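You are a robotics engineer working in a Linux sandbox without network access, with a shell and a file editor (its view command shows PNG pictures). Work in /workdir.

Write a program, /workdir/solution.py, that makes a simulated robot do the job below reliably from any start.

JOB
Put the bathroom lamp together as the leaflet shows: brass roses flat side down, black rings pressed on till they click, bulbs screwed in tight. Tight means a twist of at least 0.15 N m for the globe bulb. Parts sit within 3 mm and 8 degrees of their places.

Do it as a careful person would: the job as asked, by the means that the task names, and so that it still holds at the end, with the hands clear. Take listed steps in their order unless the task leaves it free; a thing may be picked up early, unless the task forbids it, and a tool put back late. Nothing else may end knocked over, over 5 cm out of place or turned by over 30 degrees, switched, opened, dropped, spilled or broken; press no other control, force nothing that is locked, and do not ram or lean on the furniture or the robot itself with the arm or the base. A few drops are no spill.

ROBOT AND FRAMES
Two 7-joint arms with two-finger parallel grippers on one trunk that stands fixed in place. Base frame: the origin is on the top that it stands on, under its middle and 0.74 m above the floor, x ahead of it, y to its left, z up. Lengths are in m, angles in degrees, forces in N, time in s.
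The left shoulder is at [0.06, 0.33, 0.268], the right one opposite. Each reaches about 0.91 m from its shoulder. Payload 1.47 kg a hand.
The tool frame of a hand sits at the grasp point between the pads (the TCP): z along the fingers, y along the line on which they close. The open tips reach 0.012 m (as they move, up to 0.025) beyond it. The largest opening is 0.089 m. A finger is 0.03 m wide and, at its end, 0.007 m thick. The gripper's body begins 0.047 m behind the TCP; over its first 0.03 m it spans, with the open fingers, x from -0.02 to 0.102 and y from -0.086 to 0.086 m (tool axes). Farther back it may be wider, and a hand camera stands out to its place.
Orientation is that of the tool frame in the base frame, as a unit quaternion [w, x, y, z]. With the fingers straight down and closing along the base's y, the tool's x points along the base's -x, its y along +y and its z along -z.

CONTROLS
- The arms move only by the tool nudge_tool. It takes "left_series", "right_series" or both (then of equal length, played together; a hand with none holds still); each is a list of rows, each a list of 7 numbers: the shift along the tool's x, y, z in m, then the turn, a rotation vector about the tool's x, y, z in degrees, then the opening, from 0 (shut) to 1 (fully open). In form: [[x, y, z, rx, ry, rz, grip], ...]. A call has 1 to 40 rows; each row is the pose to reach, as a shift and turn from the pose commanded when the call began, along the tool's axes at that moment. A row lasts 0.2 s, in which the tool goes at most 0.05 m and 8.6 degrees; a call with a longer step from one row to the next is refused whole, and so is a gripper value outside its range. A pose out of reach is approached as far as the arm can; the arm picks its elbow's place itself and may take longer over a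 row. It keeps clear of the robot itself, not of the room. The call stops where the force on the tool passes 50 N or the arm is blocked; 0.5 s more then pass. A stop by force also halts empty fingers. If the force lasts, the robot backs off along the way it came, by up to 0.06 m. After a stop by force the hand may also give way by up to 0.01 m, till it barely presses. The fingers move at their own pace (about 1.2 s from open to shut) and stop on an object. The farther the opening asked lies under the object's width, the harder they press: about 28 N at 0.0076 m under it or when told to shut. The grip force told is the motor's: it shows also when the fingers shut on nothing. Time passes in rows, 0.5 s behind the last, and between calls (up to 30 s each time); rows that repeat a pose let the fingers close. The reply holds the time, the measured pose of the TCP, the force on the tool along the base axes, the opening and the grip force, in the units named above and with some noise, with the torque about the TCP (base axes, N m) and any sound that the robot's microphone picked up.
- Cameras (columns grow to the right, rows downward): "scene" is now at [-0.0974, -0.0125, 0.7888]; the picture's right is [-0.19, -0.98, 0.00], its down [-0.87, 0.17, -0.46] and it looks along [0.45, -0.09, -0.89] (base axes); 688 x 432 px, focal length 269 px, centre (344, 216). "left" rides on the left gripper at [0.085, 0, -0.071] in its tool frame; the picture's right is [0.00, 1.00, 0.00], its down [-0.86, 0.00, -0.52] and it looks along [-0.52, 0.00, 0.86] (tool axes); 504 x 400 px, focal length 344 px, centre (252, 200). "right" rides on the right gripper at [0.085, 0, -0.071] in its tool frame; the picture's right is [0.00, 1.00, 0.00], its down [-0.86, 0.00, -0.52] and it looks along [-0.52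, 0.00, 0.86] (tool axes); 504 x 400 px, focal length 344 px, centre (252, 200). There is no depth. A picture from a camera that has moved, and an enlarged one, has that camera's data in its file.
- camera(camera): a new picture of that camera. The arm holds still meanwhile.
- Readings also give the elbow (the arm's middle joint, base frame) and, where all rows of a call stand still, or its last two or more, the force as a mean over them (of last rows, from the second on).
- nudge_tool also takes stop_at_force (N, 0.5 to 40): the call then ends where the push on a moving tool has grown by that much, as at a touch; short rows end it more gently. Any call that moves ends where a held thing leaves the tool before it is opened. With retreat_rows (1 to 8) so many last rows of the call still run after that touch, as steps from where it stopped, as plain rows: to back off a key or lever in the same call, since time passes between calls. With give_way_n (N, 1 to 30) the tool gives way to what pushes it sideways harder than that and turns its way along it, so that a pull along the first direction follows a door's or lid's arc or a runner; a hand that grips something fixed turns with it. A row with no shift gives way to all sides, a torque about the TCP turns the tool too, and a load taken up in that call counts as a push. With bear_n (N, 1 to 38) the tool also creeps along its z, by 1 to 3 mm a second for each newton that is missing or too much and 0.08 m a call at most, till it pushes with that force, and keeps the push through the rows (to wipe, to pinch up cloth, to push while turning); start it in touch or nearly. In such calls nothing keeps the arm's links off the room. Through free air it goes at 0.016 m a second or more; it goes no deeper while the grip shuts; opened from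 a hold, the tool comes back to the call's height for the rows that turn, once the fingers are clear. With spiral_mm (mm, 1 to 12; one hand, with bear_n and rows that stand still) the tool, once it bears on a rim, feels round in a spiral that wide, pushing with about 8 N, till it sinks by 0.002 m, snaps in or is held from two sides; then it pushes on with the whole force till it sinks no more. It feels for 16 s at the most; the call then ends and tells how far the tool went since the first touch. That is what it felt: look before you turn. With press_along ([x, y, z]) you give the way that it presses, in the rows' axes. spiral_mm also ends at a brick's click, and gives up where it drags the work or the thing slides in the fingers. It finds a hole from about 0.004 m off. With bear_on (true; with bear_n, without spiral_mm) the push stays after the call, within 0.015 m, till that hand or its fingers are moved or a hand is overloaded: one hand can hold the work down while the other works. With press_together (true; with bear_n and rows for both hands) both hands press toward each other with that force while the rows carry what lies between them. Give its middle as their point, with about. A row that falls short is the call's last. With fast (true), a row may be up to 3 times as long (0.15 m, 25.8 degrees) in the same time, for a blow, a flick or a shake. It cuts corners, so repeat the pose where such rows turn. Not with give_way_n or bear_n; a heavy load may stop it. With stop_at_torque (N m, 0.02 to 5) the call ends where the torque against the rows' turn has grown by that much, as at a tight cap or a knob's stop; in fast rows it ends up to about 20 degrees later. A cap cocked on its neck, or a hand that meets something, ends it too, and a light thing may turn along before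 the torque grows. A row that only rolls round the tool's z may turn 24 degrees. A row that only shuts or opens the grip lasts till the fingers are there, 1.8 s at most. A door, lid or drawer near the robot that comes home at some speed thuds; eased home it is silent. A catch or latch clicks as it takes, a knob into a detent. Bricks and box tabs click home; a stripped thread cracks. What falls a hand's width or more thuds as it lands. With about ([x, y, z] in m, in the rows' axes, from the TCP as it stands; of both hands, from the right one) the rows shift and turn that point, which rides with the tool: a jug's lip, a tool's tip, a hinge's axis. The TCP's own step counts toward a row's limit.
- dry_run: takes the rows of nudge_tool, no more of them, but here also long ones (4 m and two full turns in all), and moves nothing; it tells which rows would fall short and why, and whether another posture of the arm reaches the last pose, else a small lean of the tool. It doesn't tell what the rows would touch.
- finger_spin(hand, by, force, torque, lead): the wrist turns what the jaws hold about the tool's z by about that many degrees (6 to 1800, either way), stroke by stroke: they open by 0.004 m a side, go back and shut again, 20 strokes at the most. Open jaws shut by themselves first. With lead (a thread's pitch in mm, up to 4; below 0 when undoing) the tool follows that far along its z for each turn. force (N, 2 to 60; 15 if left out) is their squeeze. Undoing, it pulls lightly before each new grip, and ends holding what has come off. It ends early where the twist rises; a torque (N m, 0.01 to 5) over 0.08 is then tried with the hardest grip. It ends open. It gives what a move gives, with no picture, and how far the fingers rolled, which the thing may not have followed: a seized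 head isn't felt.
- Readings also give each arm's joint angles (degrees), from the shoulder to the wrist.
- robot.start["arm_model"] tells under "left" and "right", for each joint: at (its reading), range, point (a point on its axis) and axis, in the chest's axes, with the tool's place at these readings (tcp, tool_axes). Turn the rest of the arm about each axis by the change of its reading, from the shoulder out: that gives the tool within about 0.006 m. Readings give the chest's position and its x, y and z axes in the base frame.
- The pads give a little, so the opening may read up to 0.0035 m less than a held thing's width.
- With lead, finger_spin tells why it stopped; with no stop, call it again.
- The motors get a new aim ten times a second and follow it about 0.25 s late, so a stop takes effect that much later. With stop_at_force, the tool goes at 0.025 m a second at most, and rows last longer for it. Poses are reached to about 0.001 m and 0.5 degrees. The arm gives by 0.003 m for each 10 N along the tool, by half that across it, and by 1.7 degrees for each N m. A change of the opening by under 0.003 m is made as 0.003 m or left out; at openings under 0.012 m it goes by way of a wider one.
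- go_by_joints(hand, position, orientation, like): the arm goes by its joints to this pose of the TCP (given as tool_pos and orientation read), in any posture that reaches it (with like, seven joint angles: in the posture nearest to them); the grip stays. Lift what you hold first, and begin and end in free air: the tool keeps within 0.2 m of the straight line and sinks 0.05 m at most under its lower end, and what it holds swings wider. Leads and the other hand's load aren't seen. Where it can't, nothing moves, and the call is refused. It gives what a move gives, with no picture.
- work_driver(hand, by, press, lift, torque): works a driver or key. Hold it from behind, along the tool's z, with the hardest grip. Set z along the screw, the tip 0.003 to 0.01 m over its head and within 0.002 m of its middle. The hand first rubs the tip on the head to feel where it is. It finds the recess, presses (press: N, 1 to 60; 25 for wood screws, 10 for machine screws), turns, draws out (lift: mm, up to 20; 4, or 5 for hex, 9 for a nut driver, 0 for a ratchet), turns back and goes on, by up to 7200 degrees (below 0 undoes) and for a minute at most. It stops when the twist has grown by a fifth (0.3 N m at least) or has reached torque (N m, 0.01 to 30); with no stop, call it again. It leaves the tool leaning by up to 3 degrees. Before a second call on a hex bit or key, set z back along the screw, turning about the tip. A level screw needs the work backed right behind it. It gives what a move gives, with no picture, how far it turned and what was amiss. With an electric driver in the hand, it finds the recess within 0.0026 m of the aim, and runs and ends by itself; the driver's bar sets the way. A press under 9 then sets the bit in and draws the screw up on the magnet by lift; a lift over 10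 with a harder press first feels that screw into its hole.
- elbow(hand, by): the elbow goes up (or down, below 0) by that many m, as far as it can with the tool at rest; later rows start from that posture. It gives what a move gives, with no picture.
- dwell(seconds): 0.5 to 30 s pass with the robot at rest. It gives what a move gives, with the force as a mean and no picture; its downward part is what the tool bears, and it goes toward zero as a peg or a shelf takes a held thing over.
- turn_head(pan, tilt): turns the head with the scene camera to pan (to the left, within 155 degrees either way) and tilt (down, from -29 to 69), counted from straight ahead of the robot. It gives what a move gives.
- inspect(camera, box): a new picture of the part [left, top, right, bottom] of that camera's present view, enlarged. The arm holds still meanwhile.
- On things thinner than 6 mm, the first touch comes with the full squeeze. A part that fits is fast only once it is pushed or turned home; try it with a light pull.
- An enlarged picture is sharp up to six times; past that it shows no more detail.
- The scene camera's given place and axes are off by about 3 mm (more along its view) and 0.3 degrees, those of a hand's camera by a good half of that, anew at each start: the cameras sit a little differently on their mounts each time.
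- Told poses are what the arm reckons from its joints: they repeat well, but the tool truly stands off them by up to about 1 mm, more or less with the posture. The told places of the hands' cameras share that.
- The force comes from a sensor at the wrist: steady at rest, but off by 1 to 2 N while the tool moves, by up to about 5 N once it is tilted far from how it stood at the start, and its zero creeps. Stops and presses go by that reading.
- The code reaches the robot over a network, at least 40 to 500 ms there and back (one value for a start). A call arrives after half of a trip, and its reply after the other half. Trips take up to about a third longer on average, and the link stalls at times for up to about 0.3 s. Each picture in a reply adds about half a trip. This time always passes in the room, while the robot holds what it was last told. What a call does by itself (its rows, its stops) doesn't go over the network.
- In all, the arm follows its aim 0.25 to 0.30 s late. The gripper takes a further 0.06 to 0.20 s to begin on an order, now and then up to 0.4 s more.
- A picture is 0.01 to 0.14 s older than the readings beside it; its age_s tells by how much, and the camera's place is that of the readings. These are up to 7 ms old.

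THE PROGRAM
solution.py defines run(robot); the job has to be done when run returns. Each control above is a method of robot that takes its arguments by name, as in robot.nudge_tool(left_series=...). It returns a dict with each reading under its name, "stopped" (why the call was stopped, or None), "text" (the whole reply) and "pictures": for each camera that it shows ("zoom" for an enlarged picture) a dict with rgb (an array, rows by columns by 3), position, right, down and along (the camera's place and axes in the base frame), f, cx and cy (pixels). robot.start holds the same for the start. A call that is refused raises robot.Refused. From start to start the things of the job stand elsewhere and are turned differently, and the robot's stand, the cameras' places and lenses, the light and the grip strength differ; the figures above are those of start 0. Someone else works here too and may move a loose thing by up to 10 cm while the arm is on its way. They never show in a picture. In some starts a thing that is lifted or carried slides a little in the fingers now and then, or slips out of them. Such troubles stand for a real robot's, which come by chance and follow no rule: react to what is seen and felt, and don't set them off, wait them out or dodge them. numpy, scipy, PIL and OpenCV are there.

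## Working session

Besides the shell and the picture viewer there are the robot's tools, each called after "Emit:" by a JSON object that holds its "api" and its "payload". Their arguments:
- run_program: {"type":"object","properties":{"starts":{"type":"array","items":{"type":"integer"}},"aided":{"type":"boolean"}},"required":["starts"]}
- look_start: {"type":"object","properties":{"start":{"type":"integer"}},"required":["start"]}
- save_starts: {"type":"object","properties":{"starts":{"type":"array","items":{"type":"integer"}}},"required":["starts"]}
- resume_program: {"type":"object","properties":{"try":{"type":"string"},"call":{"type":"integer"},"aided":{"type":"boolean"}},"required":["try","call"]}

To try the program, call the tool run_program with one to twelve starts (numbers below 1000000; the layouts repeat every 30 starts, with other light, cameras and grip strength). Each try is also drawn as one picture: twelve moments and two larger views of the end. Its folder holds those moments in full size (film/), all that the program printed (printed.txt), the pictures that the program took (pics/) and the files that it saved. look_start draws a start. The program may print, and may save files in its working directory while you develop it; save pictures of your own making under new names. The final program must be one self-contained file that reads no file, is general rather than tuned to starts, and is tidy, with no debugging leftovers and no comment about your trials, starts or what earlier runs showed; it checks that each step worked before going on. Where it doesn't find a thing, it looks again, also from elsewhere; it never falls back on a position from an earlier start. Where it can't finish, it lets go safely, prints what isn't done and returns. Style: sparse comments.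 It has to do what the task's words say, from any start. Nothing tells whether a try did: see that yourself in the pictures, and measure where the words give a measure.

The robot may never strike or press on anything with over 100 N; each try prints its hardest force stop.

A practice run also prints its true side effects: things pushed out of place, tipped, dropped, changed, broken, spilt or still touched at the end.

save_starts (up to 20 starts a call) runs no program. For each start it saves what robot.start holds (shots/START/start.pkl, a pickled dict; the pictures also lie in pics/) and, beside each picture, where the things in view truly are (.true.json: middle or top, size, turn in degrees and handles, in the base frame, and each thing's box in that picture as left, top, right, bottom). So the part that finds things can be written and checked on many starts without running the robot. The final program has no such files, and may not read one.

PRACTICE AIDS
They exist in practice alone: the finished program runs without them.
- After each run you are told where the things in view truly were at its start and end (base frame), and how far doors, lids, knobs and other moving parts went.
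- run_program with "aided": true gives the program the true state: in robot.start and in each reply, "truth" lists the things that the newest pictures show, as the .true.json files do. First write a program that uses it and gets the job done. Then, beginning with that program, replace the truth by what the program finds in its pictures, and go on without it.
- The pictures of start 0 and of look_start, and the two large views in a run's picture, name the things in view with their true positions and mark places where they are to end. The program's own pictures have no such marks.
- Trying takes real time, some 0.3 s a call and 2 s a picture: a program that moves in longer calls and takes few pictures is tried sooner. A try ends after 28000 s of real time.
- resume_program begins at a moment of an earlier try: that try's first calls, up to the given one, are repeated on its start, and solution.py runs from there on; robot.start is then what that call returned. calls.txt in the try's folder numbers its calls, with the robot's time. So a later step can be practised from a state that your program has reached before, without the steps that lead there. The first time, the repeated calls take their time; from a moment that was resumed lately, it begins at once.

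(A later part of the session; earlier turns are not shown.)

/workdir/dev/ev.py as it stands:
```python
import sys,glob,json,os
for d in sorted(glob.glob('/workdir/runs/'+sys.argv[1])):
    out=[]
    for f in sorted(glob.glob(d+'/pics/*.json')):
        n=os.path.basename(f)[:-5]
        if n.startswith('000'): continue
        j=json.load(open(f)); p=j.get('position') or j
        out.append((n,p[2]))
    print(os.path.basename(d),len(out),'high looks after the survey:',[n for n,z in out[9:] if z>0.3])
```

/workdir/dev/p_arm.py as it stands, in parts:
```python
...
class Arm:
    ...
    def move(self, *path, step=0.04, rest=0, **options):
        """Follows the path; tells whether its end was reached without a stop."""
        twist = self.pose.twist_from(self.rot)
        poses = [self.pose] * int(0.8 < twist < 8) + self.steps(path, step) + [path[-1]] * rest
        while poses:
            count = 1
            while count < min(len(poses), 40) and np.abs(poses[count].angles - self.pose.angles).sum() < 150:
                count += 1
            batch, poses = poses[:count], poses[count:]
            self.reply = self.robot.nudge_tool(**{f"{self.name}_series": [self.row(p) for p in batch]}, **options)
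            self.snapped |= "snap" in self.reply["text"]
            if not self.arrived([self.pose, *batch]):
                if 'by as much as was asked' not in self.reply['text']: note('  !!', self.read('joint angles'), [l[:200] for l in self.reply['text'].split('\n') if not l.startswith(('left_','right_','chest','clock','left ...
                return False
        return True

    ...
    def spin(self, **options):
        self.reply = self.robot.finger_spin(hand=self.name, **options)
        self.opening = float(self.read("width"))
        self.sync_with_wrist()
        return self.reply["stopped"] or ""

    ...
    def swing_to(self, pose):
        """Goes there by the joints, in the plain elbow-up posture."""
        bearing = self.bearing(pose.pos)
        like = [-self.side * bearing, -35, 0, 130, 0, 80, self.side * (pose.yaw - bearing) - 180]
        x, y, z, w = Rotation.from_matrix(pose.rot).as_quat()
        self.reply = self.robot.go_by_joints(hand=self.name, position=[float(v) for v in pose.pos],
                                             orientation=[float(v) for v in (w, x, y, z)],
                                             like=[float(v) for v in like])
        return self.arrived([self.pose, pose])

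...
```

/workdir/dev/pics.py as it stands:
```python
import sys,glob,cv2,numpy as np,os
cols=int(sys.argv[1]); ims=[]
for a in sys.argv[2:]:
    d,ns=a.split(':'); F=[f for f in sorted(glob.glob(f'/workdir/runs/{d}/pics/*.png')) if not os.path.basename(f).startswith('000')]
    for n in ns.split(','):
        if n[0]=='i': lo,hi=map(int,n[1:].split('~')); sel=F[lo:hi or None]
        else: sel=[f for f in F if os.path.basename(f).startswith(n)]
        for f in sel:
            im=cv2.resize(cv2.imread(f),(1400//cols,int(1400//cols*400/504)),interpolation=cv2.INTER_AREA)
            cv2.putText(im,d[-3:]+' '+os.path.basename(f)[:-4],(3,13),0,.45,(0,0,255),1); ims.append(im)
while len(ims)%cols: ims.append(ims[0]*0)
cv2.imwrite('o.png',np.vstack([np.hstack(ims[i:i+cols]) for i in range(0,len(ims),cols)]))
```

View /workdir/dev/o.png

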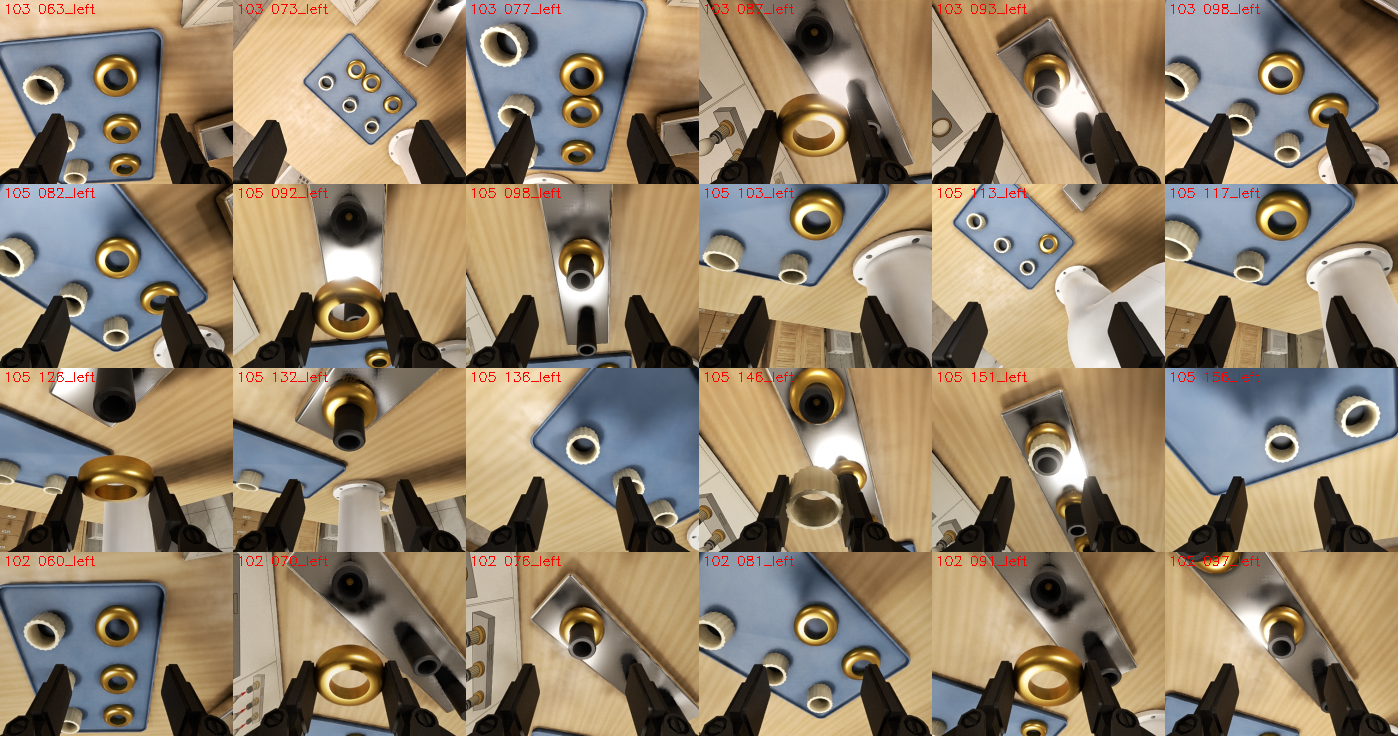

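Emit:
{"api": "run_program", "payload": {"starts": [1226,3407,5118,7019,20482,90353]}}

```text
start 1226: the program ran to its end; ended at 777 s after 298 calls; force stops 0; side effects: none; picture: runs/039_start1226/film.png
truly, at the start (base frame, m): lamp bar middle [0.315, -0.015, 0.035], turned -76.0 degrees; lamp rose middle [0.208, 0.258, 0.012], turned -89.0 degrees; fluted sleeve middle [0.207, 0.343, 0.018], turned -89.0 degrees; lamp rose middle [0.296, 0.259, 0.012], turned -89.0 degrees; fluted sleeve middle [0.295, 0.344, 0.018], turned -89.0 degrees; lamp rose middle [0.384, 0.26, 0.012], turned -89.0 degrees; fluted sleeve middle [0.383, 0.345, 0.018], turned -89.0 degrees; locking ring middle [0.187, -0.305, 0.01], turned -96.0 degrees; globe bulb middle [0.179, -0.39, 0.045], turned -96.0 degrees; locking ring middle [0.275, -0.314, 0.01], turned -96.0 degrees; globe bulb middle [0.266, -0.399, 0.045], turned -96.0 degrees; locking ring middle [0.362, -0.323, 0.01], turned -96.0 degrees; globe bulb middle [0.354, -0.408, 0.045], turned -96.0 degrees; bathroom lamp leaflet middle [0.517, -0.02, 0.133], turned -90.0 degrees; blue bulb tray middle [0.27, -0.359, 0.011], turned -96.0 degrees; blue sleeve tray middle [0.296, 0.299, 0.006], turned -89.0 degrees
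truly, at the end (base frame, m): lamp bar middle [0.315, -0.015, 0.035], turned -76.0 degrees; lamp rose middle [0.288, 0.092, 0.031], turned -90.0 degrees; fluted sleeve middle [0.288, 0.092, 0.05], turned -150.0 degrees; lamp rose middle [0.315, -0.015, 0.031], turned -137.0 degrees; fluted sleeve middle [0.315, -0.015, 0.05], turned -86.0 degrees; lamp rose middle [0.342, -0.122, 0.031], turned 167.0 degrees; fluted sleeve middle [0.342, -0.122, 0.05], turned -150.0 degrees; locking ring middle [0.341, -0.121, 0.069], turned -70.0 degrees; globe bulb middle [0.341, -0.121, 0.091], turned -12.0 degrees; locking ring middle [0.315, -0.015, 0.069], turned -99.0 degrees; globe bulb middle [0.315, -0.015, 0.091], turned -26.0 degrees; locking ring middle [0.288, 0.092, 0.069], turned -56.0 degrees; globe bulb middle [0.288, 0.092, 0.091], turned -30.0 degrees; blue bulb tray middle [0.27, -0.359, 0.011], turned -96.0 degrees; blue sleeve tray middle [0.296, 0.299, 0.006], turned -89.0 degrees

start 3407: the program ran to its end; ended at 723 s after 294 calls; force stops 0; side effects: none; picture: runs/039_start3407/film.png
truly, at the start (base frame, m): lamp bar middle [0.39, -0.04, 0.035], turned -81.0 degrees; lamp rose middle [0.293, 0.285, 0.012], turned -93.0 degrees; fluted sleeve middle [0.297, 0.37, 0.018], turned -93.0 degrees; lamp rose middle [0.381, 0.281, 0.012], turned -93.0 degrees; fluted sleeve middle [0.385, 0.366, 0.018], turned -93.0 degrees; lamp rose middle [0.469, 0.277, 0.012], turned -93.0 degrees; fluted sleeve middle [0.473, 0.362, 0.018], turned -93.0 degrees; locking ring middle [0.309, -0.318, 0.01], turned -89.0 degrees; globe bulb middle [0.311, -0.403, 0.045], turned -89.0 degrees; locking ring middle [0.397, -0.316, 0.01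], turned -89.0 degrees; globe bulb middle [0.399, -0.401, 0.045], turned -89.0 degrees; locking ring middle [0.485, -0.314, 0.01], turned -89.0 degrees; globe bulb middle [0.487, -0.399, 0.045], turned -89.0 degrees; bathroom lamp leaflet middle [0.61, -0.02, 0.133], turned -92.0 degrees; blue sleeve tray middle [0.383, 0.321, 0.006], turned -93.0 degrees; blue bulb tray middle [0.398, -0.361, 0.011], turned -89.0 degrees
truly, at the end (base frame, m): lamp bar middle [0.39, -0.039, 0.035], turned -82.0 degrees; lamp rose middle [0.375, 0.069, 0.031], turned -122.0 degrees; fluted sleeve middle [0.375, 0.07, 0.05], turned -92.0 degrees; blue bulb tray middle [0.398, -0.361, 0.011], turned -89.0 degrees; blue sleeve tray middle [0.383, 0.321, 0.006], turned -93.0 degrees

start 5118: the program ran to its end; ended at 761 s after 308 calls; force stops 0; side effects: none; picture: runs/039_start5118/film.png
truly, at the start (base frame, m): lamp bar middle [0.248, 0.07, 0.035], turned -55.0 degrees; lamp rose middle [0.182, 0.35, 0.012], turned -90.0 degrees; lamp rose middle [0.27, 0.35, 0.012], turned -90.0 degrees; lamp rose middle [0.358, 0.35, 0.012], turned -90.0 degrees; fluted sleeve middle [0.358, 0.435, 0.018], turned -90.0 degrees; locking ring middle [0.185, -0.21, 0.01], turned -88.0 degrees; globe bulb middle [0.188, -0.294, 0.045], turned -88.0 degrees; locking ring middle [0.273, -0.206, 0.01], turned -88.0 degrees; globe bulb middle [0.276, -0.291, 0.045], turned -88.0 degrees; locking ring middle [0.361, -0.203, 0.01], turned -88.0 degrees; globe bulb middle [0.364, -0.288, 0.045], turned -88.0 degrees; bathroom lamp leaflet middle [0.517, 0.08, 0.133], turned -90.0 degrees; blue sleeve tray middle [0.27, 0.39, 0.006], turned -90.0 degrees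; blue bulb tray middle [0.275, -0.251, 0.011], turned -88.0 degrees
truly, at the end (base frame, m): lamp bar middle [0.248, 0.07, 0.035], turned -55.0 degrees; lamp rose middle [0.185, 0.16, 0.031], turned 176.0 degrees; fluted sleeve middle [0.185, 0.16, 0.05], turned 144.0 degrees; lamp rose middle [0.248, 0.069, 0.031], turned -129.0 degrees; fluted sleeve middle [0.248, 0.07, 0.05], turned -91.0 degrees; lamp rose middle [0.311, -0.02, 0.031], turned 143.0 degrees; fluted sleeve middle [0.311, -0.021, 0.05], turned -95.0 degrees; locking ring middle [0.311, -0.02, 0.069], turned -72.0 degrees; globe bulb middle [0.311, -0.02, 0.091], turned -13.0 degrees; locking ring middle [0.248, 0.07, 0.069], turned -74.0 degrees; globe bulb middle [0.248, 0.07, 0.091], turned -24.0 degrees; locking ring middle [0.185, 0.16, 0.069], turned -35.0 degrees; globe bulb middle [0.185, 0.16, 0.091], turned -49.0 degrees; blue sleeve tray middle [0.27, 0.39, 0.006], turned -90.0 degrees; blue bulb tray middle [0.275, -0.251, 0.011], turned -88.0 degrees

start 7019: the program ran to its end; ended at 678 s after 307 calls; force stops 0; side effects: none; picture: runs/039_start7019/film.png
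truly, at the start (base frame, m): lamp bar middle [0.243, 0.138, 0.035], turned -152.0 degrees; lamp rose middle [0.199, 0.383, 0.012], turned -92.0 degrees; fluted sleeve middle [0.203, 0.468, 0.018], turned -92.0 degrees; lamp rose middle [0.287, 0.38, 0.012], turned -92.0 degrees; fluted sleeve middle [0.29, 0.464, 0.018], turned -92.0 degrees; lamp rose middle [0.375, 0.376, 0.012], turned -92.0 degrees; fluted sleeve middle [0.378, 0.461, 0.018], turned -92.0 degrees; locking ring middle [0.221, -0.216, 0.01], turned -91.0 degrees; globe bulb middle [0.22, -0.301, 0.045], turned -91.0 degrees; locking ring middle [0.309, -0.218, 0.01], turned -91.0 degrees; globe bulb middle [0.308, -0.303, 0.045], turned -91.0 degrees; locking ring middle [0.397, -0.22, 0.01], turned -91.0 degrees; globe bulb middle [0.396, -0.305, 0.045], turned -91.0 degrees; bathroom lamp leaflet middle [0.517, 0.08, 0.133], turned -90.0 degrees; blue sleeve tray middle [0.289, 0.42, 0.006], turned -92.0 degrees; blue bulb tray middle [0.308, -0.263, 0.011], turned -91.0 degrees
truly, at the end (base frame, m): lamp bar middle [0.243, 0.139, 0.035], turned -152.0 degrees; lamp rose middle [0.147, 0.087, 0.031], turned 174.0 degrees; fluted sleeve middle [0.146, 0.087, 0.05], turned -149.0 degrees; lamp rose middle [0.244, 0.139, 0.031], turned -122.0 degrees; fluted sleeve middle [0.243, 0.138, 0.05], turned -120.0 degrees; lamp rose middle [0.341, 0.189, 0.031], turned 162.0 degrees; fluted sleeve middle [0.341, 0.19, 0.05], turned -62.0 degrees; locking ring middle [0.146, 0.087, 0.069], turned -89.0 degrees; globe bulb middle [0.146, 0.087, 0.091], turned 47.0 degrees; locking ring middle [0.243, 0.139, 0.069], turned -78.0 degrees; globe bulb middle [0.243, 0.139, 0.091], turned -18.0 degrees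; locking ring middle [0.341, 0.19, 0.069], turned -78.0 degrees; globe bulb middle [0.341, 0.19, 0.091], turned -104.0 degrees; blue sleeve tray middle [0.289, 0.42, 0.006], turned -92.0 degrees; blue bulb tray middle [0.308, -0.263, 0.011], turned -91.0 degrees

start 20482: the program ran to its end; ended at 692 s after 309 calls; force stops 0; side effects: none; picture: runs/039_start20482/film.png
truly, at the start (base frame, m): lamp bar middle [0.243, 0.0, 0.035], turned -143.0 degrees; lamp rose middle [0.184, 0.29, 0.012], turned -97.0 degrees; fluted sleeve middle [0.194, 0.374, 0.018], turned -97.0 degrees; lamp rose middle [0.272, 0.28, 0.012], turned -97.0 degrees; fluted sleeve middle [0.281, 0.364, 0.018], turned -97.0 degrees; lamp rose middle [0.359, 0.269, 0.012], turned -97.0 degrees; fluted sleeve middle [0.369, 0.354, 0.018], turned -97.0 degrees; locking ring middle [0.212, -0.314, 0.01], turned -93.0 degrees; globe bulb middle [0.207, -0.399, 0.045], turned -93.0 degrees; locking ring middle [0.3, -0.318, 0.01], turned -93.0 degrees; globe bulb middle [0.295, -0.403, 0.045], turned -93.0 degrees; locking ring middle [0.388, -0.323, 0.01], turned -93.0 degrees; globe bulb middle [0.383, -0.408, 0.045], turned -93.0 degrees; bathroom lamp leaflet middle [0.517, -0.02, 0.133], turned -90.0 degrees; blue bulb tray middle [0.297, -0.363, 0.011], turned -93.0 degrees; blue sleeve tray middle [0.276, 0.319, 0.006], turned -97.0 degrees
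truly, at the end (base frame, m): lamp bar middle [0.243, 0.001, 0.035], turned -143.0 degrees; lamp rose middle [0.243, 0.001, 0.031], turned -151.0 degrees; fluted sleeve middle [0.33, 0.067, 0.05], turned -161.0 degrees; lamp rose middle [0.331, 0.067, 0.031], turned -117.0 degrees; fluted sleeve middle [0.243, 0.0, 0.05], turned -126.0 degrees; lamp rose middle [0.155, -0.066, 0.031], turned 159.0 degrees; fluted sleeve middle [0.155, -0.065, 0.05], turned -108.0 degrees; locking ring middle [0.155, -0.066, 0.069], turned -47.0 degrees; globe bulb middle [0.155, -0.066, 0.091], turned 33.0 degrees; locking ring middle [0.243, 0.001, 0.069], turned -85.0 degrees; globe bulb middle [0.243, 0.001, 0.091], turned -11.0 degrees; locking ring middle [0.331, 0.067, 0.069], turned -79.0 degrees; globe bulb middle [0.331, 0.067, 0.091], turned -33.0 degrees; blue bulb tray middle [0.297, -0.363, 0.011], turned -93.0 degrees; blue sleeve tray middle [0.276, 0.319, 0.006], turned -97.0 degrees

start 90353: the program ran to its end; ended at 664 s after 304 calls; force stops 1, the hardest at 50 N; side effects: none; picture: runs/039_start90353/film.png
truly, at the start (base frame, m): lamp bar middle [0.248, -0.044, 0.035], turned 85.0 degrees; lamp rose middle [0.19, 0.278, 0.012], turned -94.0 degrees; fluted sleeve middle [0.196, 0.363, 0.018], turned -94.0 degrees; lamp rose middle [0.278, 0.272, 0.012], turned -94.0 degrees; fluted sleeve middle [0.283, 0.357, 0.018], turned -94.0 degrees; lamp rose middle [0.366, 0.267, 0.012], turned -94.0 degrees; fluted sleeve middle [0.371, 0.351, 0.018], turned -94.0 degrees; locking ring middle [0.184, -0.301, 0.01], turned -88.0 degrees; globe bulb middle [0.187, -0.385, 0.045], turned -88.0 degrees; locking ring middle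 [0.272, -0.298, 0.01], turned -88.0 degrees; globe bulb middle [0.274, -0.383, 0.045], turned -88.0 degrees; locking ring middle [0.36, -0.295, 0.01], turned -88.0 degrees; globe bulb middle [0.362, -0.38, 0.045], turned -88.0 degrees; bathroom lamp leaflet middle [0.517, -0.02, 0.133], turned -90.0 degrees; blue bulb tray middle [0.273, -0.343, 0.011], turned -88.0 degrees; blue sleeve tray middle [0.28, 0.312, 0.006], turned -94.0 degrees
truly, at the end (base frame, m): lamp bar middle [0.248, -0.044, 0.035], turned 85.0 degrees; lamp rose middle [0.258, 0.066, 0.031], turned -87.0 degrees; fluted sleeve middle [0.257, 0.066, 0.05], turned -121.0 degrees; lamp rose middle [0.249, -0.045, 0.031], turned -142.0 degrees; fluted sleeve middle [0.248, -0.045, 0.05], turned -95.0 degrees; lamp rose middle [0.24, -0.154, 0.031], turned 157.0 degrees; fluted sleeve middle [0.239, -0.154, 0.05], turned -158.0 degrees; locking ring middle [0.239, -0.154, 0.069], turned -86.0 degrees; globe bulb middle [0.239, -0.154, 0.091], turned -26.0 degrees; locking ring middle [0.248, -0.044, 0.069], turned -88.0 degrees; globe bulb middle [0.248, -0.044, 0.091], turned -17.0 degrees; locking ring middle [0.258, 0.065, 0.069], turned -62.0 degrees; globe bulb middle [0.258, 0.065, 0.091], turned -25.0 degrees; blue bulb tray middle [0.273, -0.343, 0.011], turned -88.0 degrees; blue sleeve tray middle [0.28, 0.312, 0.006], turned -94.0 degrees
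```

```bash
cd /workdir/dev; python3 ev.py '039_*'; for d in ../runs/039_*; do echo $d "printed: [$(cat $d/printed.txt)]" spins $(grep -c finger_spin $d/calls.txt); done; python3 pics.py 7 039_start3407:i9~0; ls ../runs/039_start90353; awk '{print $4}' ../runs/039_start90353/calls.txt | grep -v dry_run | sed 's/nudge_tool/n/;s/camera/C/;s/finger_spin/S/;s/go_by_joints/J/;s/elbow/e/' | tr -d '\n'
```

```text
039_start1226 49 high looks after the survey: []
039_start20482 50 high looks after the survey: []
039_start3407 48 high looks after the survey: []
039_start5118 49 high looks after the survey: []
039_start7019 50 high looks after the survey: []
039_start90353 50 high looks after the survey: []
../runs/039_start1226 printed: [] spins 6
../runs/039_start20482 printed: [] spins 6
../runs/039_start3407 printed: [] spins 6
../runs/039_start5118 printed: [] spins 6
../runs/039_start7019 printed: [] spins 6
../runs/039_start90353 printed: [] spins 6
calls.txt
film
film.png
pics
printed.txt
solution.py
nnJCJCnnCnnCnCnnCnennCnCnnCnnCnnnnnnCnnnnCnnCnnnnnnCnnnnCnnCnnnnnnCnnnnCnnCnnnnnnCnnnnCnnCnnnnnenCnnnnCnnCnnnnnnCnnnnCnnenCnnnnnnCnnnnCnnnnnnnnnnCnnCnnnnnnCnnnnCnnnnnnnnCnnCnnnnnenCnnnnCnnnnnnnCnnCnnnnnnCnnSSnCnCnnnnnenCnnnnCnnSSnCnCnnnnnenCnnnnCnnSSnCne
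```

View /workdir/dev/o.png

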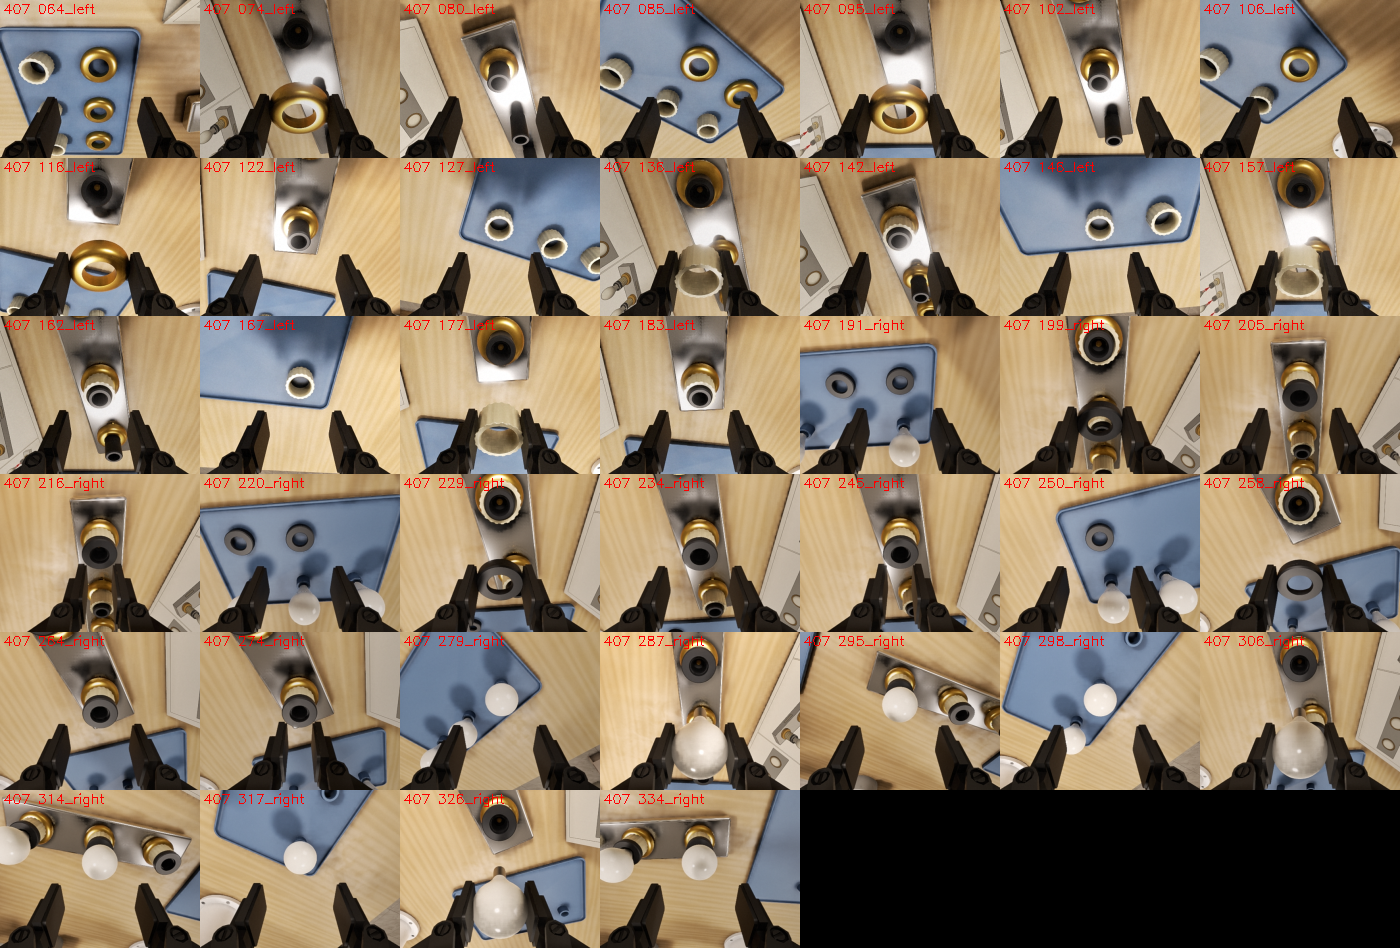

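```bash
cd /workdir; cp solution.py dev/final_solution.py; md5sum solution.py runs/039_start90353/solution.py runs/038_start100/solution.py; grep -v dry_run runs/039_start90353/calls.txt | awk '$1>=195 && $1<=235' | tr '\n' ';'; cat > solution.py <<'EOF'
def run(robot):
    print([l[:260] for l in robot.start["text"].split("\n") if not l.startswith(("left", "chest", "right_j", "right_e", "right_o"))])
EOF
ls runs/039_start3407/film
```

```text
1f1de5c2ae1852bad12348962d59d6e2  solution.py
1f1de5c2ae1852bad12348962d59d6e2  runs/039_start90353/solution.py
1f1de5c2ae1852bad12348962d59d6e2  runs/038_start100/solution.py
195 271.7 s nudge_tool;196 273.1 s nudge_tool;197 274.2 s nudge_tool;198 274.3 s camera;200 276.7 s nudge_tool;201 278.3 s nudge_tool;202 279.8 s nudge_tool;203 280.8 s nudge_tool;204 281.8 s nudge_tool;205 283.8 s nudge_tool;206 284.8 s nudge_tool;207 285.7 s nudge_tool;208 285.8 s camera;209 286.9 s nudge_tool;211 291.4 s nudge_tool;212 291.4 s camera;213 293.4 s nudge_tool;214 295.1 s nudge_tool;215 296.5 s nudge_tool;216 297.5 s nudge_tool;217 298.5 s nudge_tool;218 299.6 s elbow;220 301.7 s nudge_tool;221 301.8 s camera;222 304.1 s nudge_tool;223 306.2 s nudge_tool;224 307.0 s nudge_tool;225 308.2 s nudge_tool;226 308.3 s camera;228 312.1 s nudge_tool;229 313.7 s nudge_tool;230 315.2 s nudge_tool;231 316.2 s nudge_tool;232 318.0 s nudge_tool;233 318.8 s nudge_tool;234 319.8 s nudge_tool;235 319.9 s camera;00_0s.png
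01_29s.png
02_59s.png
03_89s.png
04_114s.png
05_145s.png
06_182s.png
07_228s.png
08_286s.png
09_353s.png
10_551s.png
11_723s.png
```

View /workdir/runs/039_start3407/film/11_723s.png

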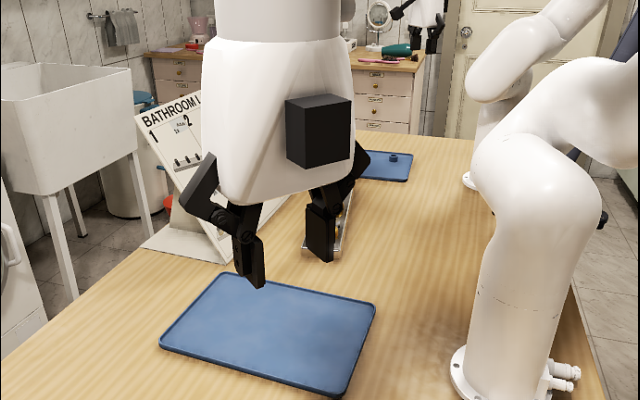

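Emit:
{"api": "resume_program", "payload": {"try": "039_start90353", "call": 233}}

```text
start 90353: the program ran to its end; ended at 319 s after 0 calls; force stops 1, the hardest at 50 N; side effects: none; picture: runs/040_start90353/film.png
truly, at the start (base frame, m): lamp bar middle [0.248, -0.044, 0.035], turned 85.0 degrees; lamp rose middle [0.19, 0.278, 0.012], turned -94.0 degrees; fluted sleeve middle [0.196, 0.363, 0.018], turned -94.0 degrees; lamp rose middle [0.278, 0.272, 0.012], turned -94.0 degrees; fluted sleeve middle [0.283, 0.357, 0.018], turned -94.0 degrees; lamp rose middle [0.366, 0.267, 0.012], turned -94.0 degrees; fluted sleeve middle [0.371, 0.351, 0.018], turned -94.0 degrees; locking ring middle [0.184, -0.301, 0.01], turned -88.0 degrees; globe bulb middle [0.187, -0.385, 0.045], turned -88.0 degrees; locking ring middle [0.272, -0.298, 0.01], turned -88.0 degrees; globe bulb middle [0.274, -0.383, 0.045], turned -88.0 degrees; locking ring middle [0.36, -0.295, 0.01], turned -88.0 degrees; globe bulb middle [0.362, -0.38, 0.045], turned -88.0 degrees; bathroom lamp leaflet middle [0.517, -0.02, 0.133], turned -90.0 degrees; blue bulb tray middle [0.273, -0.343, 0.011], turned -88.0 degrees; blue sleeve tray middle [0.28, 0.312, 0.006], turned -94.0 degrees
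truly, at the end (base frame, m): lamp bar middle [0.248, -0.044, 0.035], turned 85.0 degrees; lamp rose middle [0.258, 0.067, 0.031], turned -86.0 degrees; fluted sleeve middle [0.257, 0.066, 0.05], turned -121.0 degrees; lamp rose middle [0.249, -0.044, 0.031], turned -142.0 degrees; fluted sleeve middle [0.249, -0.044, 0.05], turned -95.0 degrees; lamp rose middle [0.24, -0.153, 0.031], turned 157.0 degrees; fluted sleeve middle [0.239, -0.154, 0.05], turned -158.0 degrees; locking ring middle [0.239, -0.153, 0.069], turned -86.0 degrees; globe bulb middle [0.187, -0.385, 0.045], turned -88.0 degrees; locking ring middle [0.248, -0.044, 0.069], turned -88.0 degrees; globe bulb middle [0.274, -0.383, 0.045], turned -88.0 degrees; locking ring middle [0.257, 0.066, 0.069], turned -62.0 degrees; globe bulb middle [0.362, -0.38, 0.045], turned -88.0 degrees; blue bulb tray middle [0.273, -0.343, 0.011], turned -88.0 degrees; bathroom lamp leaflet middle [0.517, -0.02, 0.133], turned -90.0 degrees; blue sleeve tray middle [0.28, 0.312, 0.006], turned -94.0 degrees
['clock: 318.8', 'right_tool_pos: [0.2383, -0.1542, 0.1185]', 'right_ft_force: [-0.3, 0.1, -0.1]', 'right_torque: [-0.01, -0.06, 0.0]', 'right_width: 0.0221', 'right_grip_force: 0.1', "right joints allow a turn about the tool's z of: [270.0, -180.0]", 'stops so far: 1, the hardest at 50 N']
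```

```bash
cd /workdir; grep -v dry_run runs/039_start90353/calls.txt | awk '$1>=166 && $1<=182' | tr '\n' ';'
```

```text
166 236.1 s nudge_tool;167 237.5 s nudge_tool;168 238.7 s nudge_tool;169 238.7 s camera;171 241.1 s nudge_tool;172 242.7 s nudge_tool;173 244.3 s nudge_tool;174 245.3 s nudge_tool;175 246.3 s nudge_tool;176 247.9 s nudge_tool;177 248.9 s nudge_tool;178 249.7 s nudge_tool;179 250.5 s nudge_tool;180 251.5 s nudge_tool;181 251.6 s camera;182 252.8 s nudge_tool;
```

Emit:
{"api": "resume_program", "payload": {"try": "039_start90353", "call": 206}}

```text
start 90353: the program ran to its end; ended at 285 s after 0 calls; force stops 1, the hardest at 50 N; side effects: none; picture: runs/041_start90353/film.png
truly, at the start (base frame, m): lamp bar middle [0.248, -0.044, 0.035], turned 85.0 degrees; lamp rose middle [0.19, 0.278, 0.012], turned -94.0 degrees; fluted sleeve middle [0.196, 0.363, 0.018], turned -94.0 degrees; lamp rose middle [0.278, 0.272, 0.012], turned -94.0 degrees; fluted sleeve middle [0.283, 0.357, 0.018], turned -94.0 degrees; lamp rose middle [0.366, 0.267, 0.012], turned -94.0 degrees; fluted sleeve middle [0.371, 0.351, 0.018], turned -94.0 degrees; locking ring middle [0.184, -0.301, 0.01], turned -88.0 degrees; globe bulb middle [0.187, -0.385, 0.045], turned -88.0 degrees; locking ring middle [0.272, -0.298, 0.01], turned -88.0 degrees; globe bulb middle [0.274, -0.383, 0.045], turned -88.0 degrees; locking ring middle [0.36, -0.295, 0.01], turned -88.0 degrees; globe bulb middle [0.362, -0.38, 0.045], turned -88.0 degrees; bathroom lamp leaflet middle [0.517, -0.02, 0.133], turned -90.0 degrees; blue bulb tray middle [0.273, -0.343, 0.011], turned -88.0 degrees; blue sleeve tray middle [0.28, 0.312, 0.006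], turned -94.0 degrees
truly, at the end (base frame, m): lamp bar middle [0.248, -0.044, 0.035], turned 85.0 degrees; lamp rose middle [0.258, 0.067, 0.031], turned -86.0 degrees; fluted sleeve middle [0.257, 0.066, 0.05], turned -121.0 degrees; lamp rose middle [0.249, -0.044, 0.031], turned -142.0 degrees; fluted sleeve middle [0.248, -0.044, 0.05], turned -95.0 degrees; lamp rose middle [0.24, -0.153, 0.031], turned 157.0 degrees; fluted sleeve middle [0.239, -0.154, 0.05], turned -158.0 degrees; globe bulb middle [0.187, -0.385, 0.045], turned -88.0 degrees; locking ring middle [0.248, -0.044, 0.069], turned -88.0 degrees; locking ring middle [0.257, 0.066, 0.069], turned -62.0 degrees; globe bulb middle [0.362, -0.38, 0.045], turned -88.0 degrees; bathroom lamp leaflet middle [0.517, -0.02, 0.133], turned -90.0 degrees; blue bulb tray middle [0.273, -0.343, 0.011], turned -88.0 degrees; blue sleeve tray middle [0.28, 0.312, 0.006], turned -94.0 degrees
['clock: 284.8', 'right_tool_pos: [0.2477, -0.0444, 0.1193]', 'right_ft_force: [-0.4, -0.1, -0.2]', 'right_torque: [0.02, -0.06, 0.0]', 'right_width: 0.0221', 'right_grip_force: 0.1', "right joints allow a turn about the tool's z of: [270.0, -130.0]", 'stops so far: 1, the hardest at 50 N']
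```

Emit:
{"api": "resume_program", "payload": {"try": "039_start90353", "call": 178}}

```text
start 90353: the program ran to its end; ended at 250 s after 0 calls; force stops 1, the hardest at 50 N; side effects: ml ring is still touched; picture: runs/042_start90353/film.png
truly, at the start (base frame, m): lamp bar middle [0.248, -0.044, 0.035], turned 85.0 degrees; lamp rose middle [0.19, 0.278, 0.012], turned -94.0 degrees; fluted sleeve middle [0.196, 0.363, 0.018], turned -94.0 degrees; lamp rose middle [0.278, 0.272, 0.012], turned -94.0 degrees; fluted sleeve middle [0.283, 0.357, 0.018], turned -94.0 degrees; lamp rose middle [0.366, 0.267, 0.012], turned -94.0 degrees; fluted sleeve middle [0.371, 0.351, 0.018], turned -94.0 degrees; locking ring middle [0.184, -0.301, 0.01], turned -88.0 degrees; globe bulb middle [0.187, -0.385, 0.045], turned -88.0 degrees; locking ring middle [0.272, -0.298, 0.01], turned -88.0 degrees; globe bulb middle [0.274, -0.383, 0.045], turned -88.0 degrees; locking ring middle [0.36, -0.295, 0.01], turned -88.0 degrees; globe bulb middle [0.362, -0.38, 0.045], turned -88.0 degrees; bathroom lamp leaflet middle [0.517, -0.02, 0.133], turned -90.0 degrees; blue bulb tray middle [0.273, -0.343, 0.011], turned -88.0 degrees; blue sleeve tray middle [0.28, 0.312, 0.006], turned -94.0 degrees
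truly, at the end (base frame, m): lamp bar middle [0.248, -0.044, 0.035], turned 85.0 degrees; lamp rose middle [0.258, 0.066, 0.031], turned -86.0 degrees; fluted sleeve middle [0.257, 0.066, 0.05], turned -121.0 degrees; lamp rose middle [0.249, -0.044, 0.031], turned -142.0 degrees; fluted sleeve middle [0.248, -0.044, 0.05], turned -95.0 degrees; lamp rose middle [0.24, -0.153, 0.031], turned 157.0 degrees; fluted sleeve middle [0.239, -0.154, 0.05], turned -158.0 degrees; globe bulb middle [0.274, -0.383, 0.045], turned -88.0 degrees; locking ring middle [0.257, 0.066, 0.069], turned -62.0 degrees; blue sleeve tray middle [0.28, 0.312, 0.006], turned -94.0 degrees; bathroom lamp leaflet middle [0.517, -0.02, 0.133], turned -90.0 degrees; blue bulb tray middle [0.273, -0.343, 0.011], turned -88.0 degrees
['clock: 249.7', 'right_tool_pos: [0.2599, 0.0687, 0.0993]', 'right_ft_force: [0.1, -0.1, 1.5]', 'right_torque: [0.0, -0.02, 0.01]', 'right_width: 0.0208', 'right_grip_force: 0.1', "right joints allow a turn about the tool's z of: [220.0, -170.0]", 'heard: snap', 'stops so far: 1, the hardest at 50 N', 'stopped in row 2 (right hand): the force on the tool passed its limit at 50 N (the readings are from after the stop); the commanded pose is now the measured one']
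```

```bash
cd /workdir; cp dev/final_solution.py solution.py; md5sum solution.py
```

```text
1f1de5c2ae1852bad12348962d59d6e2  solution.py
```

Emit:
{"api": "run_program", "payload": {"starts": [300,303,307,320,324,328]}}

```text
start 300: the program ran to its end; ended at 787 s after 307 calls; force stops 0; side effects: none; picture: runs/043_start300/film.png
truly, at the start (base frame, m): lamp bar middle [0.268, -0.031, 0.035], turned 86.0 degrees; lamp rose middle [0.275, 0.276, 0.012], turned -89.0 degrees; fluted sleeve middle [0.273, 0.361, 0.018], turned -89.0 degrees; lamp rose middle [0.363, 0.278, 0.012], turned -89.0 degrees; fluted sleeve middle [0.361, 0.363, 0.018], turned -89.0 degrees; locking ring middle [0.187, -0.321, 0.01], turned -86.0 degrees; globe bulb middle [0.193, -0.406, 0.045], turned -86.0 degrees; locking ring middle [0.275, -0.315, 0.01], turned -86.0 degrees; globe bulb middle [0.281, -0.4, 0.045], turned -86.0 degrees; locking ring middle [0.362, -0.309, 0.01], turned -86.0 degrees; globe bulb middle [0.368, -0.394, 0.045], turned -86.0 degrees; bathroom lamp leaflet middle [0.492, -0.012, 0.133], turned -89.0 degrees; blue bulb tray middle [0.278, -0.36, 0.011], turned -86.0 degrees; blue sleeve tray middle [0.274, 0.316, 0.006], turned -89.0 degrees
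truly, at the end (base frame, m): lamp bar middle [0.267, -0.031, 0.035], turned 85.0 degrees; lamp rose middle [0.276, 0.079, 0.031], turned -75.0 degrees; fluted sleeve middle [0.276, 0.079, 0.05], turned -94.0 degrees; lamp rose middle [0.267, -0.032, 0.031], turned -65.0 degrees; fluted sleeve middle [0.268, -0.031, 0.05], turned -137.0 degrees; lamp rose middle [0.259, -0.14, 0.031], turned 159.0 degrees; fluted sleeve middle [0.259, -0.14, 0.05], turned -152.0 degrees; locking ring middle [0.258, -0.141, 0.069], turned -78.0 degrees; globe bulb middle [0.258, -0.141, 0.091], turned -33.0 degrees; locking ring middle [0.267, -0.031, 0.069], turned -81.0 degrees; globe bulb middle [0.267, -0.031, 0.091], turned -23.0 degrees; locking ring middle [0.276, 0.079, 0.069], turned -58.0 degrees; globe bulb middle [0.276, 0.079, 0.091], turned -32.0 degrees; blue bulb tray middle [0.278, -0.36, 0.011], turned -86.0 degrees; blue sleeve tray middle [0.274, 0.316, 0.006], turned -89.0 degrees

start 303: the program ran to its end; ended at 657 s after 306 calls; force stops 0; side effects: none; picture: runs/043_start303/film.png
truly, at the start (base frame, m): lamp bar middle [0.283, -0.133, 0.035], turned 65.0 degrees; lamp rose middle [0.192, 0.165, 0.012], turned -84.0 degrees; fluted sleeve middle [0.183, 0.25, 0.018], turned -84.0 degrees; lamp rose middle [0.279, 0.174, 0.012], turned -84.0 degrees; fluted sleeve middle [0.271, 0.258, 0.018], turned -84.0 degrees; lamp rose middle [0.367, 0.182, 0.012], turned -84.0 degrees; fluted sleeve middle [0.359, 0.267, 0.018], turned -84.0 degrees; locking ring middle [0.188, -0.401, 0.01], turned -88.0 degrees; globe bulb middle [0.192, -0.485, 0.045], turned -88.0 degrees; locking ring middle [0.276, -0.397, 0.01], turned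 -88.0 degrees; globe bulb middle [0.28, -0.482, 0.045], turned -88.0 degrees; locking ring middle [0.364, -0.393, 0.01], turned -88.0 degrees; globe bulb middle [0.367, -0.478, 0.045], turned -88.0 degrees; bathroom lamp leaflet middle [0.517, -0.12, 0.133], turned -90.0 degrees; blue bulb tray middle [0.278, -0.442, 0.011], turned -88.0 degrees; blue sleeve tray middle [0.275, 0.214, 0.006], turned -84.0 degrees
truly, at the end (base frame, m): lamp bar middle [0.283, -0.132, 0.035], turned 65.0 degrees; lamp rose middle [0.33, -0.033, 0.031], turned -46.0 degrees; fluted sleeve middle [0.33, -0.033, 0.05], turned -76.0 degrees; lamp rose middle [0.283, -0.132, 0.031], turned -63.0 degrees; fluted sleeve middle [0.283, -0.133, 0.05], turned -90.0 degrees; lamp rose middle [0.237, -0.232, 0.031], turned 120.0 degrees; fluted sleeve middle [0.237, -0.233, 0.05], turned -105.0 degrees; locking ring middle [0.237, -0.232, 0.069], turned -85.0 degrees; globe bulb middle [0.237, -0.232, 0.091], turned -18.0 degrees; locking ring middle [0.283, -0.132, 0.069], turned -89.0 degrees; globe bulb middle [0.283, -0.132, 0.091], turned -22.0 degrees; locking ring middle [0.33, -0.033, 0.069], turned -77.0 degrees; globe bulb middle [0.33, -0.033, 0.091], turned -33.0 degrees; blue bulb tray middle [0.278, -0.442, 0.011], turned -88.0 degrees; blue sleeve tray middle [0.275, 0.214, 0.006], turned -84.0 degrees

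start 307: the program ran to its end; ended at 669 s after 303 calls; force stops 0; side effects: none; picture: runs/043_start307/film.png
truly, at the start (base frame, m): lamp bar middle [0.379, 0.093, 0.035], turned 57.0 degrees; lamp rose middle [0.291, 0.389, 0.012], turned -93.0 degrees; fluted sleeve middle [0.296, 0.474, 0.018], turned -93.0 degrees; lamp rose middle [0.379, 0.384, 0.012], turned -93.0 degrees; fluted sleeve middle [0.384, 0.469, 0.018], turned -93.0 degrees; lamp rose middle [0.466, 0.379, 0.012], turned -93.0 degrees; fluted sleeve middle [0.471, 0.464, 0.018], turned -93.0 degrees; locking ring middle [0.302, -0.2, 0.01], turned -94.0 degrees; globe bulb middle [0.296, -0.285, 0.045], turned -94.0 degrees; locking ring middle [0.389, -0.206, 0.01], turned -94.0 degrees; globe bulb middle [0.383, -0.291, 0.045], turned -94.0 degrees; locking ring middle [0.477, -0.212, 0.01], turned -94.0 degrees; globe bulb middle [0.471, -0.297, 0.045], turned -94.0 degrees; bathroom lamp leaflet middle [0.617, 0.08, 0.133], turned -90.0 degrees; blue sleeve tray middle [0.381, 0.424, 0.006], turned -93.0 degrees; blue bulb tray middle [0.386, -0.251, 0.011], turned -94.0 degrees
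truly, at the end (base frame, m): lamp bar middle [0.379, 0.093, 0.035], turned 57.0 degrees; lamp rose middle [0.379, 0.094, 0.031], turned -114.0 degrees; fluted sleeve middle [0.379, 0.093, 0.05], turned -101.0 degrees; lamp rose middle [0.44, 0.185, 0.031], turned -103.0 degrees; fluted sleeve middle [0.44, 0.185, 0.05], turned -78.0 degrees; lamp rose middle [0.319, 0.001, 0.031], turned 179.0 degrees; fluted sleeve middle [0.319, 0.002, 0.05], turned -113.0 degrees; locking ring middle [0.318, 0.002, 0.069], turned -90.0 degrees; globe bulb middle [0.318, 0.002, 0.091], turned -53.0 degrees; locking ring middle [0.379, 0.093, 0.069], turned -82.0 degrees; globe bulb middle [0.379, 0.093, 0.091], turned -35.0 degrees; locking ring middle [0.44, 0.185, 0.069], turned -79.0 degrees; globe bulb middle [0.44, 0.185, 0.091], turned -35.0 degrees; blue sleeve tray middle [0.381, 0.424, 0.006], turned -93.0 degrees; blue bulb tray middle [0.386, -0.251, 0.011], turned -94.0 degrees

start 320: the program ran to its end; ended at 762 s after 321 calls; force stops 0; side effects: none; picture: runs/043_start320/film.png
truly, at the start (base frame, m): lamp bar middle [0.367, 0.011, 0.035], turned -92.0 degrees; lamp rose middle [0.234, 0.317, 0.012], turned -79.0 degrees; fluted sleeve middle [0.218, 0.4, 0.018], turned -79.0 degrees; lamp rose middle [0.321, 0.334, 0.012], turned -79.0 degrees; fluted sleeve middle [0.304, 0.417, 0.018], turned -79.0 degrees; lamp rose middle [0.407, 0.351, 0.012], turned -79.0 degrees; fluted sleeve middle [0.39, 0.434, 0.018], turned -79.0 degrees; locking ring middle [0.32, -0.25, 0.01], turned -93.0 degrees; globe bulb middle [0.315, -0.335, 0.045], turned -93.0 degrees; locking ring middle [0.408, -0.255, 0.01], turned -93.0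 degrees; globe bulb middle [0.403, -0.34, 0.045], turned -93.0 degrees; bathroom lamp leaflet middle [0.567, 0.03, 0.133], turned -90.0 degrees; blue sleeve tray middle [0.313, 0.373, 0.006], turned -79.0 degrees; blue bulb tray middle [0.318, -0.295, 0.011], turned -93.0 degrees
truly, at the end (base frame, m): lamp bar middle [0.368, 0.011, 0.035], turned -92.0 degrees; lamp rose middle [0.371, 0.121, 0.031], turned -88.0 degrees; fluted sleeve middle [0.371, 0.12, 0.05], turned -126.0 degrees; lamp rose middle [0.367, 0.011, 0.031], turned -126.0 degrees; fluted sleeve middle [0.368, 0.011, 0.05], turned -74.0 degrees; lamp rose middle [0.364, -0.098, 0.031], turned -154.0 degrees; fluted sleeve middle [0.364, -0.099, 0.05], turned -131.0 degrees; locking ring middle [0.364, -0.099, 0.069], turned -93.0 degrees; globe bulb middle [0.364, -0.099, 0.091], turned -16.0 degrees; locking ring middle [0.368, 0.011, 0.069], turned -93.0 degrees; globe bulb middle [0.368, 0.011, 0.091], turned -44.0 degrees; locking ring middle [0.371, 0.121, 0.069], turned -56.0 degrees; globe bulb middle [0.371, 0.121, 0.091], turned -36.0 degrees; blue sleeve tray middle [0.313, 0.373, 0.006], turned -79.0 degrees; blue bulb tray middle [0.318, -0.295, 0.011], turned -93.0 degrees

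start 324: the program ran to its end; ended at 733 s after 316 calls; force stops 0; side effects: none; picture: runs/043_start324/film.png
truly, at the start (base frame, m): lamp bar middle [0.301, 0.04, 0.035], turned 126.0 degrees; lamp rose middle [0.261, 0.317, 0.012], turned -82.0 degrees; fluted sleeve middle [0.25, 0.402, 0.018], turned -82.0 degrees; lamp rose middle [0.349, 0.329, 0.012], turned -82.0 degrees; fluted sleeve middle [0.337, 0.413, 0.018], turned -82.0 degrees; lamp rose middle [0.436, 0.341, 0.012], turned -82.0 degrees; fluted sleeve middle [0.424, 0.425, 0.018], turned -82.0 degrees; locking ring middle [0.253, -0.259, 0.01], turned -90.0 degrees; globe bulb middle [0.254, -0.344, 0.045], turned -90.0 degrees; locking ring middle [0.341, -0.259, 0.01], turned -90.0 degrees; globe bulb middle [0.342, -0.344, 0.045], turned -90.0 degrees; locking ring middle [0.429, -0.258, 0.01], turned -90.0 degrees; globe bulb middle [0.43, -0.343, 0.045], turned -90.0 degrees; bathroom lamp leaflet middle [0.567, 0.03, 0.133], turned -90.0 degrees; blue sleeve tray middle [0.343, 0.369, 0.006], turned -82.0 degrees; blue bulb tray middle [0.342, -0.304, 0.011], turned -90.0 degrees
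truly, at the end (base frame, m): lamp bar middle [0.301, 0.04, 0.035], turned 126.0 degrees; lamp rose middle [0.236, 0.129, 0.031], turned -127.0 degrees; fluted sleeve middle [0.236, 0.129, 0.05], turned -92.0 degrees; lamp rose middle [0.301, 0.04, 0.031], turned -122.0 degrees; fluted sleeve middle [0.301, 0.04, 0.05], turned -110.0 degrees; lamp rose middle [0.366, -0.049, 0.031], turned 174.0 degrees; fluted sleeve middle [0.365, -0.05, 0.05], turned -89.0 degrees; locking ring middle [0.365, -0.049, 0.069], turned -94.0 degrees; globe bulb middle [0.365, -0.049, 0.091], turned 17.0 degrees; locking ring middle [0.301, 0.04, 0.069], turned -88.0 degrees; globe bulb middle [0.301, 0.04, 0.091], turned -27.0 degrees; locking ring middle [0.236, 0.129, 0.069], turned -52.0 degrees; globe bulb middle [0.236, 0.129, 0.091], turned -18.0 degrees; blue sleeve tray middle [0.343, 0.369, 0.006], turned -82.0 degrees; blue bulb tray middle [0.342, -0.304, 0.011], turned -90.0 degrees

start 328: the program ran to its end; ended at 673 s after 305 calls; force stops 0; side effects: none; picture: runs/043_start328/film.png
truly, at the start (base frame, m): lamp bar middle [0.355, -0.047, 0.035], turned -64.0 degrees; lamp rose middle [0.299, 0.265, 0.012], turned -89.0 degrees; fluted sleeve middle [0.298, 0.35, 0.018], turned -89.0 degrees; lamp rose middle [0.387, 0.266, 0.012], turned -89.0 degrees; fluted sleeve middle [0.386, 0.351, 0.018], turned -89.0 degrees; lamp rose middle [0.475, 0.267, 0.012], turned -89.0 degrees; fluted sleeve middle [0.474, 0.352, 0.018], turned -89.0 degrees; locking ring middle [0.283, -0.327, 0.01], turned -82.0 degrees; globe bulb middle [0.295, -0.411, 0.045], turned -82.0 degrees; locking ring middle [0.37, -0.314, 0.01], turned -82.0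 degrees; globe bulb middle [0.382, -0.399, 0.045], turned -82.0 degrees; locking ring middle [0.457, -0.302, 0.01], turned -82.0 degrees; globe bulb middle [0.469, -0.386, 0.045], turned -82.0 degrees; bathroom lamp leaflet middle [0.617, -0.02, 0.133], turned -90.0 degrees; blue sleeve tray middle [0.386, 0.306, 0.006], turned -89.0 degrees; blue bulb tray middle [0.376, -0.359, 0.011], turned -82.0 degrees
truly, at the end (base frame, m): lamp bar middle [0.354, -0.047, 0.035], turned -65.0 degrees; lamp rose middle [0.307, 0.053, 0.031], turned -138.0 degrees; fluted sleeve middle [0.307, 0.052, 0.05], turned -93.0 degrees; lamp rose middle [0.354, -0.047, 0.031], turned -140.0 degrees; fluted sleeve middle [0.354, -0.047, 0.05], turned -105.0 degrees; lamp rose middle [0.401, -0.146, 0.031], turned 174.0 degrees; fluted sleeve middle [0.402, -0.146, 0.05], turned -107.0 degrees; locking ring middle [0.401, -0.146, 0.069], turned -94.0 degrees; globe bulb middle [0.401, -0.146, 0.091], turned -34.0 degrees; locking ring middle [0.354, -0.047, 0.069], turned -91.0 degrees; globe bulb middle [0.354, -0.047, 0.091], turned -24.0 degrees; locking ring middle [0.307, 0.053, 0.069], turned -39.0 degrees; globe bulb middle [0.307, 0.053, 0.091], turned -25.0 degrees; blue bulb tray middle [0.376, -0.359, 0.011], turned -82.0 degrees; blue sleeve tray middle [0.386, 0.306, 0.006], turned -89.0 degrees
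```

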